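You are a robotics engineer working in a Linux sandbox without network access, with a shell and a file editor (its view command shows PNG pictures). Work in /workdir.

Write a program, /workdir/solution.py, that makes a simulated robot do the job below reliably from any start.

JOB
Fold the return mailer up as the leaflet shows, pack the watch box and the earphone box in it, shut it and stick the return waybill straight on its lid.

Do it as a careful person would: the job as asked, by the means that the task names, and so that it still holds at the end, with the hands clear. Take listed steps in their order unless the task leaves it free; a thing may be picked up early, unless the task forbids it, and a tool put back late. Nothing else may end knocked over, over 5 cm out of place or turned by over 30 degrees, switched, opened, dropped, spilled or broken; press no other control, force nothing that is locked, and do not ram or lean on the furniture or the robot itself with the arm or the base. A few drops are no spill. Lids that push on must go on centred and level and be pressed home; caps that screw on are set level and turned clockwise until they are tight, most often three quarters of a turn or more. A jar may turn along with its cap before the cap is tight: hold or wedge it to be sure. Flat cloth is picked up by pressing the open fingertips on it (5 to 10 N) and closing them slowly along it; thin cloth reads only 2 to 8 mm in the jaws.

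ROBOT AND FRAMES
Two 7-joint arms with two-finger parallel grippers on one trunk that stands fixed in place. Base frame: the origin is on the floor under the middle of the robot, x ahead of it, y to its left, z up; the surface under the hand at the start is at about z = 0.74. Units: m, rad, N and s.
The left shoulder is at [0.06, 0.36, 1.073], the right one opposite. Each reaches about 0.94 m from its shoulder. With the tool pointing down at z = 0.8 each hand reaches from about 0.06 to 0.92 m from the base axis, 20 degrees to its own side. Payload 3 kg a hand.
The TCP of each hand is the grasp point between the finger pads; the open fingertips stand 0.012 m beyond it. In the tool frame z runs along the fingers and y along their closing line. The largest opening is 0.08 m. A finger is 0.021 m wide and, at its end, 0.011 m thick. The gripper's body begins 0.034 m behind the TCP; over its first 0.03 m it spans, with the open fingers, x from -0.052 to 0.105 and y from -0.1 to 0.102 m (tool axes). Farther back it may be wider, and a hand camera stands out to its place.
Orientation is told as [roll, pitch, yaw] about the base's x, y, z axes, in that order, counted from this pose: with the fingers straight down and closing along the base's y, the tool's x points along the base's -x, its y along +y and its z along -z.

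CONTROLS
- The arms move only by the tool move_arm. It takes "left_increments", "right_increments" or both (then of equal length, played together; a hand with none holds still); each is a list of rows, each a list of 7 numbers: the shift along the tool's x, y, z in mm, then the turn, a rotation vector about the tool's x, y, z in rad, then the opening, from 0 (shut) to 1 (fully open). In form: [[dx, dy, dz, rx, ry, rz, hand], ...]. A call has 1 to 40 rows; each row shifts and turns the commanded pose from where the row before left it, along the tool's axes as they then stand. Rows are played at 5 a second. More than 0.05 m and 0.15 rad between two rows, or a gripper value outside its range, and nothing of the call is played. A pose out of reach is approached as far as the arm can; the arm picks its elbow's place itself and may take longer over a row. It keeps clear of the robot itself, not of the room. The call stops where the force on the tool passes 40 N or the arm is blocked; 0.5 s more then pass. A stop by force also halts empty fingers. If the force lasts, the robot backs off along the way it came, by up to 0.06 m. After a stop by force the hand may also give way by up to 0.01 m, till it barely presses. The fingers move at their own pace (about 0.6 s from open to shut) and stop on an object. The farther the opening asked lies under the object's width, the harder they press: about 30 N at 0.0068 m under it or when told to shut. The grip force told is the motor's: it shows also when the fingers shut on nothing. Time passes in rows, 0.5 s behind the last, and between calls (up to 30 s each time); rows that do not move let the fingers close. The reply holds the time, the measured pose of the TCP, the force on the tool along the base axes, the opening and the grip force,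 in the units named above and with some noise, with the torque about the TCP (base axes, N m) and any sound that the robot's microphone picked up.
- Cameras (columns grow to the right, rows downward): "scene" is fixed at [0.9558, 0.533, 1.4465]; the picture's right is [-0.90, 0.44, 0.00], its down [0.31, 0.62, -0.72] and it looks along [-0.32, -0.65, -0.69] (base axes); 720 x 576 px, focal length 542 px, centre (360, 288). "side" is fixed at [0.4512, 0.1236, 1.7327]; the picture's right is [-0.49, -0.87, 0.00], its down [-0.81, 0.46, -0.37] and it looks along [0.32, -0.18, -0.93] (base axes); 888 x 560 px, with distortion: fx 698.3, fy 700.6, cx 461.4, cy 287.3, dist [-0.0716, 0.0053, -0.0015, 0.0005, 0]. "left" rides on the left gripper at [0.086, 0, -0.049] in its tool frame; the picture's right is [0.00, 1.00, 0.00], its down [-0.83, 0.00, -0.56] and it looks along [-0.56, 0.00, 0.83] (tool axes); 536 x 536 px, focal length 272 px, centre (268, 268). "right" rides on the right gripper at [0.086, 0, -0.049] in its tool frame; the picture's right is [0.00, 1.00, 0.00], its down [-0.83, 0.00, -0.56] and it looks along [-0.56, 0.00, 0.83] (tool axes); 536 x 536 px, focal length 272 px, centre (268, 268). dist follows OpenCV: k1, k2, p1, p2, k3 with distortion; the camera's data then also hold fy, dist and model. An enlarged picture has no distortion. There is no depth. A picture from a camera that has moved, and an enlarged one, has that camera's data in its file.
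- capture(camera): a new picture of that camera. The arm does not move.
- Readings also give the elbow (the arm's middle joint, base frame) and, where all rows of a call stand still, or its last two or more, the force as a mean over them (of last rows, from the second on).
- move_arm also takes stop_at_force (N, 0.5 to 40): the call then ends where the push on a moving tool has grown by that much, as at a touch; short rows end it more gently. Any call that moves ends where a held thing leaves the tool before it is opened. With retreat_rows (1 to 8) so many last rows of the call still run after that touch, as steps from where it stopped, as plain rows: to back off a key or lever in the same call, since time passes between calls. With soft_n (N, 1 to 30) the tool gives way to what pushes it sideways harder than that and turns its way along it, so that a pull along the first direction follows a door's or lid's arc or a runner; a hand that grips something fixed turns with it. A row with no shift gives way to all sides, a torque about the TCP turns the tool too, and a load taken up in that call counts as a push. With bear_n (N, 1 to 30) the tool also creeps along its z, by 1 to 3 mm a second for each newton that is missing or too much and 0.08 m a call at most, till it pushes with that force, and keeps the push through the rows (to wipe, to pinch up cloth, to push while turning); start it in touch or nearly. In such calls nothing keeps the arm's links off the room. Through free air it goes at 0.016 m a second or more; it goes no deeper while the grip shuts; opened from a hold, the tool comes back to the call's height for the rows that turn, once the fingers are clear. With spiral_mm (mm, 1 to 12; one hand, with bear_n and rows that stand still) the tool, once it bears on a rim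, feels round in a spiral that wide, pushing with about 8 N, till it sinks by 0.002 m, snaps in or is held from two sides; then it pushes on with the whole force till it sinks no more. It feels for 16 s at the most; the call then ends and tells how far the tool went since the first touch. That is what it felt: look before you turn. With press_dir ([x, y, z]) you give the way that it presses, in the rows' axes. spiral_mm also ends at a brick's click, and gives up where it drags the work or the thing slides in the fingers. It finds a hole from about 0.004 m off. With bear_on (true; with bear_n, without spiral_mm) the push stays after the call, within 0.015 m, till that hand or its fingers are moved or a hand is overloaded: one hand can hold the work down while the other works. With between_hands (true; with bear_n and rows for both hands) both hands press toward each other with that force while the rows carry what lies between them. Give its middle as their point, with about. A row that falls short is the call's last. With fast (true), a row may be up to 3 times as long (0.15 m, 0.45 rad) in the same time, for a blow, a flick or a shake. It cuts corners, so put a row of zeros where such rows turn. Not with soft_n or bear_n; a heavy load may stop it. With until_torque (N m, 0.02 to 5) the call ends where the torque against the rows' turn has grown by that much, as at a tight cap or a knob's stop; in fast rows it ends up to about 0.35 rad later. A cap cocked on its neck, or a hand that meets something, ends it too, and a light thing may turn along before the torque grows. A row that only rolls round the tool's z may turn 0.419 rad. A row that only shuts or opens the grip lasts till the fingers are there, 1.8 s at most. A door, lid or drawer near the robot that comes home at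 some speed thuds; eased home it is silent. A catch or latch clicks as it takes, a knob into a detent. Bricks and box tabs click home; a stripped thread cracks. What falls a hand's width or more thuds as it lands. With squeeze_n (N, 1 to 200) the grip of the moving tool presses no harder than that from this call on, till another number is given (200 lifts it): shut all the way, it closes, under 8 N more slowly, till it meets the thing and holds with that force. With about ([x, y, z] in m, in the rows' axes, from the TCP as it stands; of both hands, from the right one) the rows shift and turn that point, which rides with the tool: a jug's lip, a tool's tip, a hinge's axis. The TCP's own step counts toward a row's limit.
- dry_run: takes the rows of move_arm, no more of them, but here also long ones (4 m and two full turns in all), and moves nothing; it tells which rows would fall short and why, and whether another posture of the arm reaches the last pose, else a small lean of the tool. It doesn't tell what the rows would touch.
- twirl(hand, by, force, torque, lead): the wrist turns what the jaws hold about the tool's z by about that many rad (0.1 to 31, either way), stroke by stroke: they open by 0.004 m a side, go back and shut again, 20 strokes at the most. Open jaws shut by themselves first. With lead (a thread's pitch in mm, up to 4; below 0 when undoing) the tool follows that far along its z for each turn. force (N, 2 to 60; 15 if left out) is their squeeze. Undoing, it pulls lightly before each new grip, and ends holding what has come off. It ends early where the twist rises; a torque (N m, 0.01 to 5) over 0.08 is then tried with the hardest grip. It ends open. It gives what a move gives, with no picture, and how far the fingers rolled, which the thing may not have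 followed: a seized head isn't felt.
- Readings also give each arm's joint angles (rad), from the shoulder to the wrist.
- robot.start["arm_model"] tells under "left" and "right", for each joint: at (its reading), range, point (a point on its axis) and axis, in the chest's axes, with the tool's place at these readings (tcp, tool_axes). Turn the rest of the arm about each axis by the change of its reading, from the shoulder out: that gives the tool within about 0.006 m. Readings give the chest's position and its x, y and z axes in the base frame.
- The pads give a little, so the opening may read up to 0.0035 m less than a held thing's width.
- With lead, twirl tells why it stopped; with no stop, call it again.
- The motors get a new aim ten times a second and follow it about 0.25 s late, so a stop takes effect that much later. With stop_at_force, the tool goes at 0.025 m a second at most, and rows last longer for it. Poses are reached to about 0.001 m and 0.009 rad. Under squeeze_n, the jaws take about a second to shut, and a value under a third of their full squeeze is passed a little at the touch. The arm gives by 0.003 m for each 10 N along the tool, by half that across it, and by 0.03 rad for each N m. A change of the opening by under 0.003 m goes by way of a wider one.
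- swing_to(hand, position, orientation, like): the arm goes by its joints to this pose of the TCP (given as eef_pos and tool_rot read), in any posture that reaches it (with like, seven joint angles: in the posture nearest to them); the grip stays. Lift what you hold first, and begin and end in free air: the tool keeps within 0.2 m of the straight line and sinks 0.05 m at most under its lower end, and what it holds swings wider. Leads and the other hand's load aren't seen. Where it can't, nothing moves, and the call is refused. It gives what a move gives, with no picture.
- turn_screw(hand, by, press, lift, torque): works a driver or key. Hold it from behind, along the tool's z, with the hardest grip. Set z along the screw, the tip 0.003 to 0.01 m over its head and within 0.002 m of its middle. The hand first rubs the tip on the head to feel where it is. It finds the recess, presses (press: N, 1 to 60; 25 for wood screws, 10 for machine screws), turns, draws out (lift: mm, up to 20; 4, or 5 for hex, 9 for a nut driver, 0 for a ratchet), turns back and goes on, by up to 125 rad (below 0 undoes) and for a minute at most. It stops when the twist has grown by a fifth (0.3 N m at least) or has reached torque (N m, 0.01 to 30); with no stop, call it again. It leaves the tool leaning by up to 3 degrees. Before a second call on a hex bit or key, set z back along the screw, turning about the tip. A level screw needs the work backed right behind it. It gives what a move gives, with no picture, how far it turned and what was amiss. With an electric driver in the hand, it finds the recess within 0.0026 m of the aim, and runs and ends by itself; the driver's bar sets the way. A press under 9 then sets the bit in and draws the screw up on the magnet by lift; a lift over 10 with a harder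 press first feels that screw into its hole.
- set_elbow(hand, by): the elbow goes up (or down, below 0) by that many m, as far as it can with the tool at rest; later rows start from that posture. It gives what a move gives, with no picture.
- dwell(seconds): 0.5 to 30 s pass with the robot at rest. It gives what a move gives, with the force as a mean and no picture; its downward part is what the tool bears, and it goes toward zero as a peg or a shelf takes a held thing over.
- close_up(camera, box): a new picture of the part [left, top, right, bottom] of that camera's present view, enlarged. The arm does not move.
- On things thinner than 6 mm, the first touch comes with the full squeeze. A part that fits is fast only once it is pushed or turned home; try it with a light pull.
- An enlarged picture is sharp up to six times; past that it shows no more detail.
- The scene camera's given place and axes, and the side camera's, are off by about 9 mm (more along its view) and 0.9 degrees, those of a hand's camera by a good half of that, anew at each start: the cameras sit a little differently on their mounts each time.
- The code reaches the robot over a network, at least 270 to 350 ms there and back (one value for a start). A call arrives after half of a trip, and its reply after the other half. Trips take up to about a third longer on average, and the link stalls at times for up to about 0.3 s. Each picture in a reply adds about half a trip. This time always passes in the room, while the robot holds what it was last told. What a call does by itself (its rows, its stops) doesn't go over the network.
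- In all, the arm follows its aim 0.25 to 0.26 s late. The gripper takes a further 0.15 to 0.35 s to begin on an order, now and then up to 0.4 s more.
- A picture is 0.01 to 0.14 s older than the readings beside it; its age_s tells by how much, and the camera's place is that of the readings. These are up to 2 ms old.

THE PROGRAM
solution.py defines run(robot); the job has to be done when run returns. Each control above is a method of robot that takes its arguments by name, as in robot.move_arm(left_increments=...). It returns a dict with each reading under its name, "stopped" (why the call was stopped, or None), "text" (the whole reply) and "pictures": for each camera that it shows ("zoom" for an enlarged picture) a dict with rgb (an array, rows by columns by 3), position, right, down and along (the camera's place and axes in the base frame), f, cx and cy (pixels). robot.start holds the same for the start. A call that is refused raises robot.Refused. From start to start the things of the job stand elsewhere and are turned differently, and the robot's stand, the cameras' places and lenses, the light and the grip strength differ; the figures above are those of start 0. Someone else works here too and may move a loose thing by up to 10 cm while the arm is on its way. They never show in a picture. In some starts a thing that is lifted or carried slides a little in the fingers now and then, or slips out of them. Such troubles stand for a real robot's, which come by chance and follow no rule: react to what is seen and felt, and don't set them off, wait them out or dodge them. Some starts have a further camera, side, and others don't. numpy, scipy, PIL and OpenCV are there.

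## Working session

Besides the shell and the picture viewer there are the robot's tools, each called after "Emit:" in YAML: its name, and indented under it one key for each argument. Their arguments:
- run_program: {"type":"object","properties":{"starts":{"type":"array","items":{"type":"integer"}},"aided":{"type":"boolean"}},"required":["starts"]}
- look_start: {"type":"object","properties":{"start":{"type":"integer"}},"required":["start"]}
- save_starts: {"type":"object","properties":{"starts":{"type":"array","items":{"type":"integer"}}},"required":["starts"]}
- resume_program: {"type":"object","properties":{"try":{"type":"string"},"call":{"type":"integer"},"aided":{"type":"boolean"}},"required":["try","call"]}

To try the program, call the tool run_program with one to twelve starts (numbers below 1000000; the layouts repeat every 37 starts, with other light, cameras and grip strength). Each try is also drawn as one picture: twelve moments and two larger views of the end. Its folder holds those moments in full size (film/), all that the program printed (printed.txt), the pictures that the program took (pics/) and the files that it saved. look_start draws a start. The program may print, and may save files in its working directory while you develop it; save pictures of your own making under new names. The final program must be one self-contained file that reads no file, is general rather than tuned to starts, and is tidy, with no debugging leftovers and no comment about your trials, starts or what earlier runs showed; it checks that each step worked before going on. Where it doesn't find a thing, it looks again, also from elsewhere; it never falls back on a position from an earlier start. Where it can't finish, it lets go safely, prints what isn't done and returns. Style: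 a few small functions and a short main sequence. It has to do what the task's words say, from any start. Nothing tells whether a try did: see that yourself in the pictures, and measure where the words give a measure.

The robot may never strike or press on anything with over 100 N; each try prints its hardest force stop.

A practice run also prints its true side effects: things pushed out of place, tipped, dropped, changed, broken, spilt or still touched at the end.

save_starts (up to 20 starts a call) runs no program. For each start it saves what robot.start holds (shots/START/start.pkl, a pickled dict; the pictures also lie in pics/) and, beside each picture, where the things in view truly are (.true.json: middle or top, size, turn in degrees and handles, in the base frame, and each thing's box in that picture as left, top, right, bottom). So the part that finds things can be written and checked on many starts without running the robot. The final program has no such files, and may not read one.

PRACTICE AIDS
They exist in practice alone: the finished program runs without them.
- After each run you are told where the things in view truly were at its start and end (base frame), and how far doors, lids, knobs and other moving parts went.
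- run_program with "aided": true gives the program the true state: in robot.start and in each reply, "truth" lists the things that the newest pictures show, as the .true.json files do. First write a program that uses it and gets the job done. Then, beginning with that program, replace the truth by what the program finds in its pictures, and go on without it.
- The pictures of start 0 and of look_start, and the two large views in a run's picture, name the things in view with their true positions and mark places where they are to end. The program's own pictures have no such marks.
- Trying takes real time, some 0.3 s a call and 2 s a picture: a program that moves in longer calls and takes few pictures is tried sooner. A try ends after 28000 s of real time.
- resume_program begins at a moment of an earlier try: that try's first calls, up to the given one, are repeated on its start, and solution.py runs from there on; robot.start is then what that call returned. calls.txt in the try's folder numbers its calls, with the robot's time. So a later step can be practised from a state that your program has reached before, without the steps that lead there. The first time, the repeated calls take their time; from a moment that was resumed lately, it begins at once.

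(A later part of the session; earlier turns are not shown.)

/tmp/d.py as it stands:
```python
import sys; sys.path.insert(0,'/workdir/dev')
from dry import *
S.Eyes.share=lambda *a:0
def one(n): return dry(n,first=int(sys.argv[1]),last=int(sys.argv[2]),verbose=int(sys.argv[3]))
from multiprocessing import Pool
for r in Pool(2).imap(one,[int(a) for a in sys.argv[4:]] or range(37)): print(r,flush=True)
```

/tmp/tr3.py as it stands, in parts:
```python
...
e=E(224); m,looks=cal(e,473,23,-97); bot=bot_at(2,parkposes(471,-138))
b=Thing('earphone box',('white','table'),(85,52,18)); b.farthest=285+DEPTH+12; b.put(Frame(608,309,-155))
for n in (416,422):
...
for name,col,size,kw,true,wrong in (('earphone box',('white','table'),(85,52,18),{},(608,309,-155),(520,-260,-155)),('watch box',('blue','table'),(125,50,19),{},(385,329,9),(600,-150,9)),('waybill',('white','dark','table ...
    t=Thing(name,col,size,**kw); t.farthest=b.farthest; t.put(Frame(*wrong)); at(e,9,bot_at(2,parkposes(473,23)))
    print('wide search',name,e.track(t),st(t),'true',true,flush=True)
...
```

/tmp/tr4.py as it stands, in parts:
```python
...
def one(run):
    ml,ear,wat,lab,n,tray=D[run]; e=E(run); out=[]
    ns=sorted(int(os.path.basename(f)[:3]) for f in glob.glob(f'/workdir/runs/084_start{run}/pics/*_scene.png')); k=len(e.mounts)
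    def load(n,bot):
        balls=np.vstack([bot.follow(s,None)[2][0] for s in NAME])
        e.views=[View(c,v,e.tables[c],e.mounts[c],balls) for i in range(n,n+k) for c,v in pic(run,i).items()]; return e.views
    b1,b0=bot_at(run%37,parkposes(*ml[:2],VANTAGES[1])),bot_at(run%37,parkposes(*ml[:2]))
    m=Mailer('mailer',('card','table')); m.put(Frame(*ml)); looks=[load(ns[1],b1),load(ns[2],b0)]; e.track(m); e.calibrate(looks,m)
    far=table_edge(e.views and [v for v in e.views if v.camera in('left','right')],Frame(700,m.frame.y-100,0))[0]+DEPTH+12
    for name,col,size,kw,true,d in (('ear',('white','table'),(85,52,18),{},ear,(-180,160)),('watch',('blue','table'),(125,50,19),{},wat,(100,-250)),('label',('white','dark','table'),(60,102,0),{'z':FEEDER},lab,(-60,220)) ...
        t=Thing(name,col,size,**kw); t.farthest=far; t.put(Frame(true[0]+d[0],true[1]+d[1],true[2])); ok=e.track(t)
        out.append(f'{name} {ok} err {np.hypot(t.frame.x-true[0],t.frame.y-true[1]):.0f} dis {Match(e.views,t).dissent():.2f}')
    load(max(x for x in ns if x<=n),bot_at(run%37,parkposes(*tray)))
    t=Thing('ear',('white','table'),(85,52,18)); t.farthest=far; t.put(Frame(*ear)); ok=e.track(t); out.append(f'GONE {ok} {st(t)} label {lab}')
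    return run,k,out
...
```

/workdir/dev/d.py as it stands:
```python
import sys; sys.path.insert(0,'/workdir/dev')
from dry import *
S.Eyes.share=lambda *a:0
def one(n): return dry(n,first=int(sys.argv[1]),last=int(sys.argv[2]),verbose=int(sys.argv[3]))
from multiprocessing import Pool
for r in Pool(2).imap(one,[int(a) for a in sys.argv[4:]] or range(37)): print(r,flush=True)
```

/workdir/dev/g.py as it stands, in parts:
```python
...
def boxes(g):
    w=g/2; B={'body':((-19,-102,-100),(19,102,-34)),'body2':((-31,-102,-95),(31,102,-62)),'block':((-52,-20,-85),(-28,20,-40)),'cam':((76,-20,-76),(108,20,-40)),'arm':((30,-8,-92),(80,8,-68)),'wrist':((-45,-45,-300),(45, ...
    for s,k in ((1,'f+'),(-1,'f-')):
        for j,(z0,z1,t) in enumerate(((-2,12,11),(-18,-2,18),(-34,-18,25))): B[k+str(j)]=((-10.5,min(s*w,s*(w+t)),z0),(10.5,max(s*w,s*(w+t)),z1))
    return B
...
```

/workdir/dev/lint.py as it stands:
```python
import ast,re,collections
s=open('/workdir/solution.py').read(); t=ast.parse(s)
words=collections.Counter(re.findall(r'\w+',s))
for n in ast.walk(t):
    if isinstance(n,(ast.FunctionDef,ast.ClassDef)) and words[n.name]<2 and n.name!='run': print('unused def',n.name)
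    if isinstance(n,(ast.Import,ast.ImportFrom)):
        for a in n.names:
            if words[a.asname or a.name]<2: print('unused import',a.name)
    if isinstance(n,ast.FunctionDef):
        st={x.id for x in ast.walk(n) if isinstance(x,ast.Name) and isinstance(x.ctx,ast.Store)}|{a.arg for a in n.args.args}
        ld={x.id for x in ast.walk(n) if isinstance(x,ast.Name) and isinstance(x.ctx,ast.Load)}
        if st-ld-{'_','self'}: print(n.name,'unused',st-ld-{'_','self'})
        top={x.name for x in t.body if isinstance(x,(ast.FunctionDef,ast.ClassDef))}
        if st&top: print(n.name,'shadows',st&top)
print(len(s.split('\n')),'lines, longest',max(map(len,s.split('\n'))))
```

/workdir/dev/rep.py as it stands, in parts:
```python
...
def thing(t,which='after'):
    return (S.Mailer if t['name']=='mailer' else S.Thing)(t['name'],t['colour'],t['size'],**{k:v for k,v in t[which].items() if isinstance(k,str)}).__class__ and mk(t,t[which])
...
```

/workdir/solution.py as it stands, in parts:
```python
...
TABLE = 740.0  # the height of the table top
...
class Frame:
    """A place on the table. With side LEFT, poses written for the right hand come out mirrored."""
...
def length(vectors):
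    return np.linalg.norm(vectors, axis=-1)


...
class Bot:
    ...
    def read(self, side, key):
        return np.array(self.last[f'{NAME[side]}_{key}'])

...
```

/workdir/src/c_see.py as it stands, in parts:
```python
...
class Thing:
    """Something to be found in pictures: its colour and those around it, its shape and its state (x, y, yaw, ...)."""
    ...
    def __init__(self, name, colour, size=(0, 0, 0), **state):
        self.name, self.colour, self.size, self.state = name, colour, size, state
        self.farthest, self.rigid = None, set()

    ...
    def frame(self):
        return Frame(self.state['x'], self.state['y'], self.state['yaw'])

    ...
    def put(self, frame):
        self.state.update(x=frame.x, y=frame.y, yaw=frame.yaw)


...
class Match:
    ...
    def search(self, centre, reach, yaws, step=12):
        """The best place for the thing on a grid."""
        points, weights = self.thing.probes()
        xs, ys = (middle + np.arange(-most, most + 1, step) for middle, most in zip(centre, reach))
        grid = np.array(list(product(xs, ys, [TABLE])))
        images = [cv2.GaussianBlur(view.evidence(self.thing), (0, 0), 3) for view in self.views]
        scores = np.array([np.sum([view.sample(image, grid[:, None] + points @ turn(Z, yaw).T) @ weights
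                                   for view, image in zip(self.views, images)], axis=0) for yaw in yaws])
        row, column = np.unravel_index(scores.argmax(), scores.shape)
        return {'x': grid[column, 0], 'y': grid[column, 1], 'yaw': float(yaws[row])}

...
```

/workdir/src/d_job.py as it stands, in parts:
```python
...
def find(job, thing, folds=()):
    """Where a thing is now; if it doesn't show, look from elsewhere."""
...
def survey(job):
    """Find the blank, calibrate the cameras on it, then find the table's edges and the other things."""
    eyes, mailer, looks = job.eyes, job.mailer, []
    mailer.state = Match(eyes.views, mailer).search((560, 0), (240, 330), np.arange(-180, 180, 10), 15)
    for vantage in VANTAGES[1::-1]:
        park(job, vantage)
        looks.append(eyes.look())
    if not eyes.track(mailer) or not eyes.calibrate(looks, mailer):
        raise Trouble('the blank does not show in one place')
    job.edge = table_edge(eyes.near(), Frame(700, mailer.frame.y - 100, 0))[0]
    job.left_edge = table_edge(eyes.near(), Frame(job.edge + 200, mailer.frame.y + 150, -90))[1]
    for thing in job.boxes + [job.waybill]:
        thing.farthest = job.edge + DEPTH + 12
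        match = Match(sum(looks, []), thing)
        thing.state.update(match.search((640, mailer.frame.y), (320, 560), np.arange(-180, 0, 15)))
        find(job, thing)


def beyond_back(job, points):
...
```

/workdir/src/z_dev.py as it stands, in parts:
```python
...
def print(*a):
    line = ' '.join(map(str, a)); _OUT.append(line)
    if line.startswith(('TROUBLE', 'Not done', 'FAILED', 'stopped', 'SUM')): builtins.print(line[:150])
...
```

```bash
cd /workdir; python3 - <<'E'
def sub(f,a,b):
    s=open(f).read(); assert s.count(a)==1,(f,a,s.count(a)); open(f,'w').write(s.replace(a,b))
sub('src/c_see.py','self.farthest, self.rigid = None, set()','self.farthest, self.lookalike, self.rigid = None, None, set()')
sub('src/c_see.py','''        """The best place for the thing on a grid."""''','''        """The best place for the thing on a grid, away from what looks like it."""''')
sub('src/c_see.py','''        grid = np.array(list(product(xs, ys, [TABLE])))
''','''        grid = np.array(list(product(xs, ys, [TABLE])))
        if self.thing.lookalike:
            grid = grid[length(grid - self.thing.lookalike.frame.origin) > 160]
''')
sub('src/d_job.py','''np.arange(-180, 0, 15)))
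        find(job, thing)
''','''np.arange(-180, 0, 15)))
        find(job, thing)
    job.boxes[0].lookalike = job.waybill
''')
sub('/tmp/tr4.py',"t.farthest=far; t.put(Frame(*ear));","t.farthest=far; t.lookalike=Thing('l',0); t.lookalike.put(Frame(*lab)); t.put(Frame(*ear));")
sub('/tmp/tr4.py',"ear,(-180,160))","ear,(-60,70))")
sub('/tmp/tr4.py',"t.farthest=far; t.put(Frame(true[0]","t.farthest=far; L=Thing('l',0); L.put(Frame(*lab)); t.lookalike=L if name=='ear' else None; t.put(Frame(true[0]")
sub('/tmp/tr4.py',"wat,(100,-250))","wat,(-40,90))")
sub('/tmp/tr3.py',"b.put(Frame(608,309,-155))","b.put(Frame(608,309,-155)); b.lookalike=Thing('l',0); b.lookalike.put(Frame(398,-351,-68))")
sub('/tmp/tr3.py',"t.farthest=b.farthest;","t.farthest=b.farthest; t.lookalike=b.lookalike if 'ear' in name else None;")
E
./mk final=1; python3 dev/lint.py; timeout 170 python3 /tmp/tr4.py 2>&1 | tail -8; timeout 100 python3 /tmp/tr3.py 2>&1 | tail -12; grep -n "Thing.__init__\|super().__init__\|__dict__" solution.py; sed -n '/^class Pinched/,/^class Mailer/p' solution.py
```

```text
1567 lines, longest 120
(222, 4, ['ear True err 3 dis 0.24', 'watch True err 1 dis 0.13', 'label True err 2 dis 0.04', "GONE False {'x': 858, 'y': 243, 'yaw': -158} label (745, -408, -79)"])
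(231, 4, ['ear True err 3 dis 0.19', 'watch True err 1 dis 0.10', 'label True err 2 dis 0.17', "GONE False {'x': 805, 'y': 52, 'yaw': 159} label (674, -464, -53)"])
(237, 4, ['ear True err 1 dis 0.21', 'watch True err 1 dis 0.11', 'label True err 2 dis 0.09', "GONE True {'x': 492, 'y': -47, 'yaw': 97} label (607, -296, -107)"])
(246, 4, ['ear True err 1 dis 0.21', 'watch True err 0 dis 0.08', 'label True err 3 dis 0.07', "GONE False {'x': 734, 'y': 340, 'yaw': -106} label (579, -307, -71)"])
(249, 4, ['ear True err 1 dis 0.26', 'watch True err 2 dis 0.08', 'label True err 1 dis 0.10', "GONE False {'x': 721, 'y': 178, 'yaw': -1} label (441, -419, -56)"])
(252, 4, ['ear True err 2 dis 0.25', 'watch True err 2 dis 0.11', 'label True err 0 dis 0.09', "GONE True {'x': 475, 'y': 29, 'yaw': -69} label (599, -420, -66)"])
cal True {'x': 473, 'y': 23, 'yaw': -97}
hidden box 416 False {'x': 608, 'y': 309, 'yaw': -155}
hidden box 422 False {'x': 608, 'y': 309, 'yaw': -155}
second vantage True {'x': 610, 'y': 311, 'yaw': -154}
wide search earphone box True {'x': 609, 'y': 309, 'yaw': -154} true (608, 309, -155)
wide search watch box True {'x': 384, 'y': 330, 'yaw': 9} true (385, 329, 9)
wide search waybill True {'z': 75, 'x': 396, 'y': -351, 'yaw': -69} true (398, -351, -68)
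leap 0 0 swings 1 moved 1 ok
leap 3 0 swings 4 moved 1 ok
leap 99 0 swings 18 moved 0 the arm finds no way
leap 99 1 swings 1 moved 0 the arm finds no way
502:        super().__init__(sheet.name, ('shaded white', 'card', 'table'), sheet.size, **state)
class Pinched(Thing):
    """A sheet in the jaws. Its state is its place in a frame that lies between the fingers."""

    def __init__(self, sheet, jaws, **state):
        super().__init__(sheet.name, ('shaded white', 'card', 'table'), sheet.size, **state)
        self.jaws = jaws

    def solids(self, state=None):
        return [self.jaws.point(solid - TABLE * Z) for solid in super().solids(state)]


class Mailer(Thing):
```

```bash
cd /workdir; ./mk >/dev/null; timeout 150 python3 dev/d.py 1 99 0 2 7 2>&1 | tail -6; ./mk final=1; python3 dev/lint.py; cp solution.py bak/final_085.py; cp -r src bak/src_085; python3 -c "import solution; print('import ok', callable(solution.run))"; grep -n "NOTE\|LAB(\|DEV_\|open(\|truth\|pickle\|imwrite" solution.py; head -20 solution.py; diff bak/final_084.py solution.py | grep -c '^[<>]'
python3 - <<'E'
import cv2,numpy as np
ims=[]
for s in (222,227,231,237,246,249,252):
    im=cv2.imread(f'/workdir/runs/084_start{s}/film.png')[600:,:]; im=cv2.resize(im,(960,300),interpolation=cv2.INTER_AREA); cv2.putText(im,str(s),(5,20),0,.7,(0,255,255),2); ims.append(im)
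ims.append(ims[0]*0)
cv2.imwrite('/tmp/s.png',np.vstack([np.hstack(ims[i:i+2]) for i in range(0,8,2)]))
E
```

```text
2 E285 1207s [0.08, 33.13]   (375,0) s-<80+-100><35-+39> (375,0) (445,0) (495,10) (525,110) (470,-10) (470,-30)
7 E335 1051s [0.11, 28.36]   (425,-130) s-<35++15><35-+15> (425,-130) (495,-130) (545,-80)[51, 52, 0] (545,-80)[111, 66, 0] (545,-20) (505,-120) (505,-130)
     raising the back wall: watch box 1 finger [492. 126. 764.   9.]
1567 lines, longest 120
import ok True
"""Folds the return mailer, packs the two boxes in it, shuts it and sticks the waybill on its lid.

Things are found by fitting their outlines to the colours in the pictures. Moves are planned in the
frame of the thing they work on, and rehearsed on a model of the arms before they are played.
Lengths are in mm and angles in degrees, except for joint angles. In the mailer's own frame x runs
along the front wall and y from the front wall to the lid.
"""
import re
from contextlib import suppress
from functools import partial
from itertools import accumulate, product

import cv2
import numpy as np
from scipy.spatial.distance import cdist
from scipy.spatial.transform import Rotation

LEFT, RIGHT = -1, 1
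NAME = {LEFT: 'left', RIGHT: 'right'}
X, Y, Z = np.eye(3)
40
```

View /tmp/s.png

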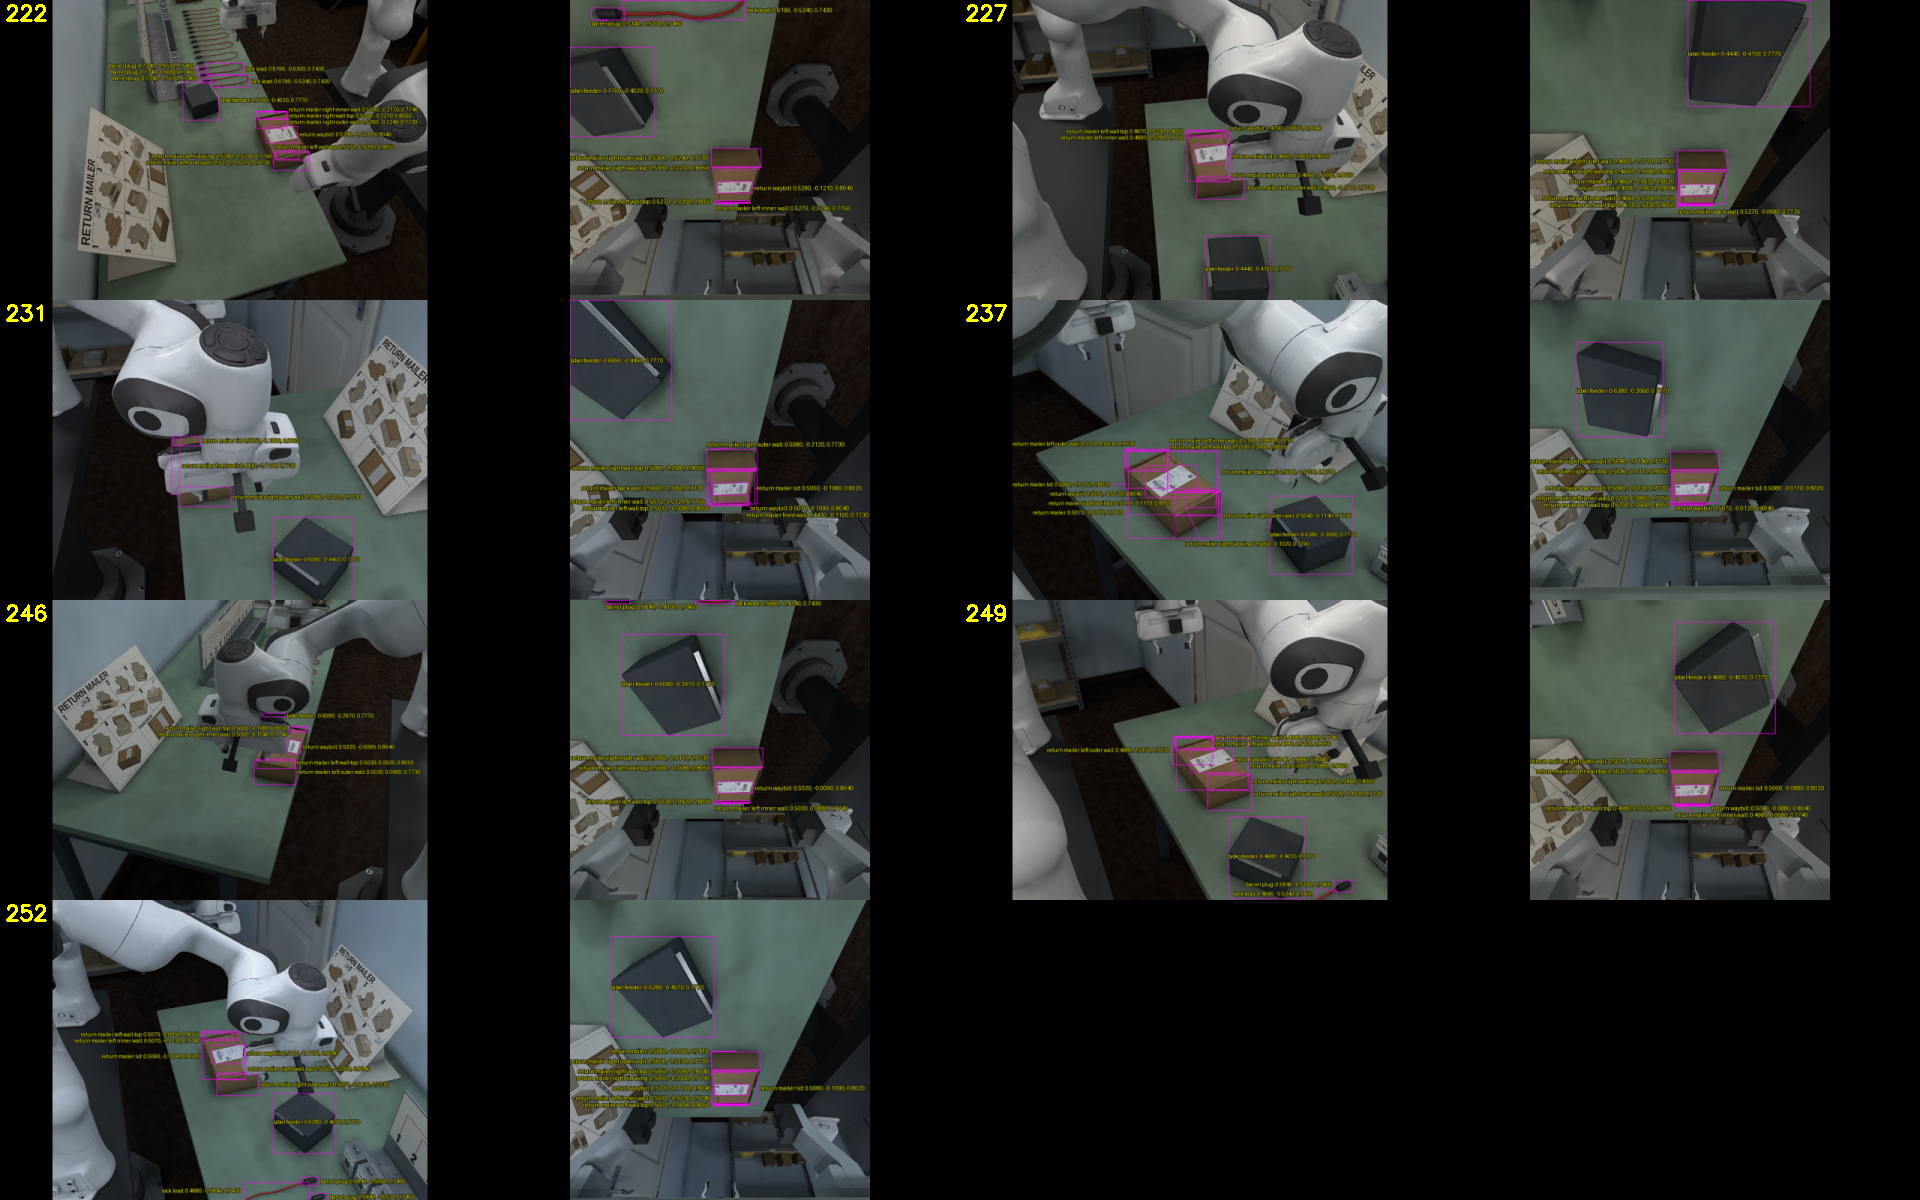

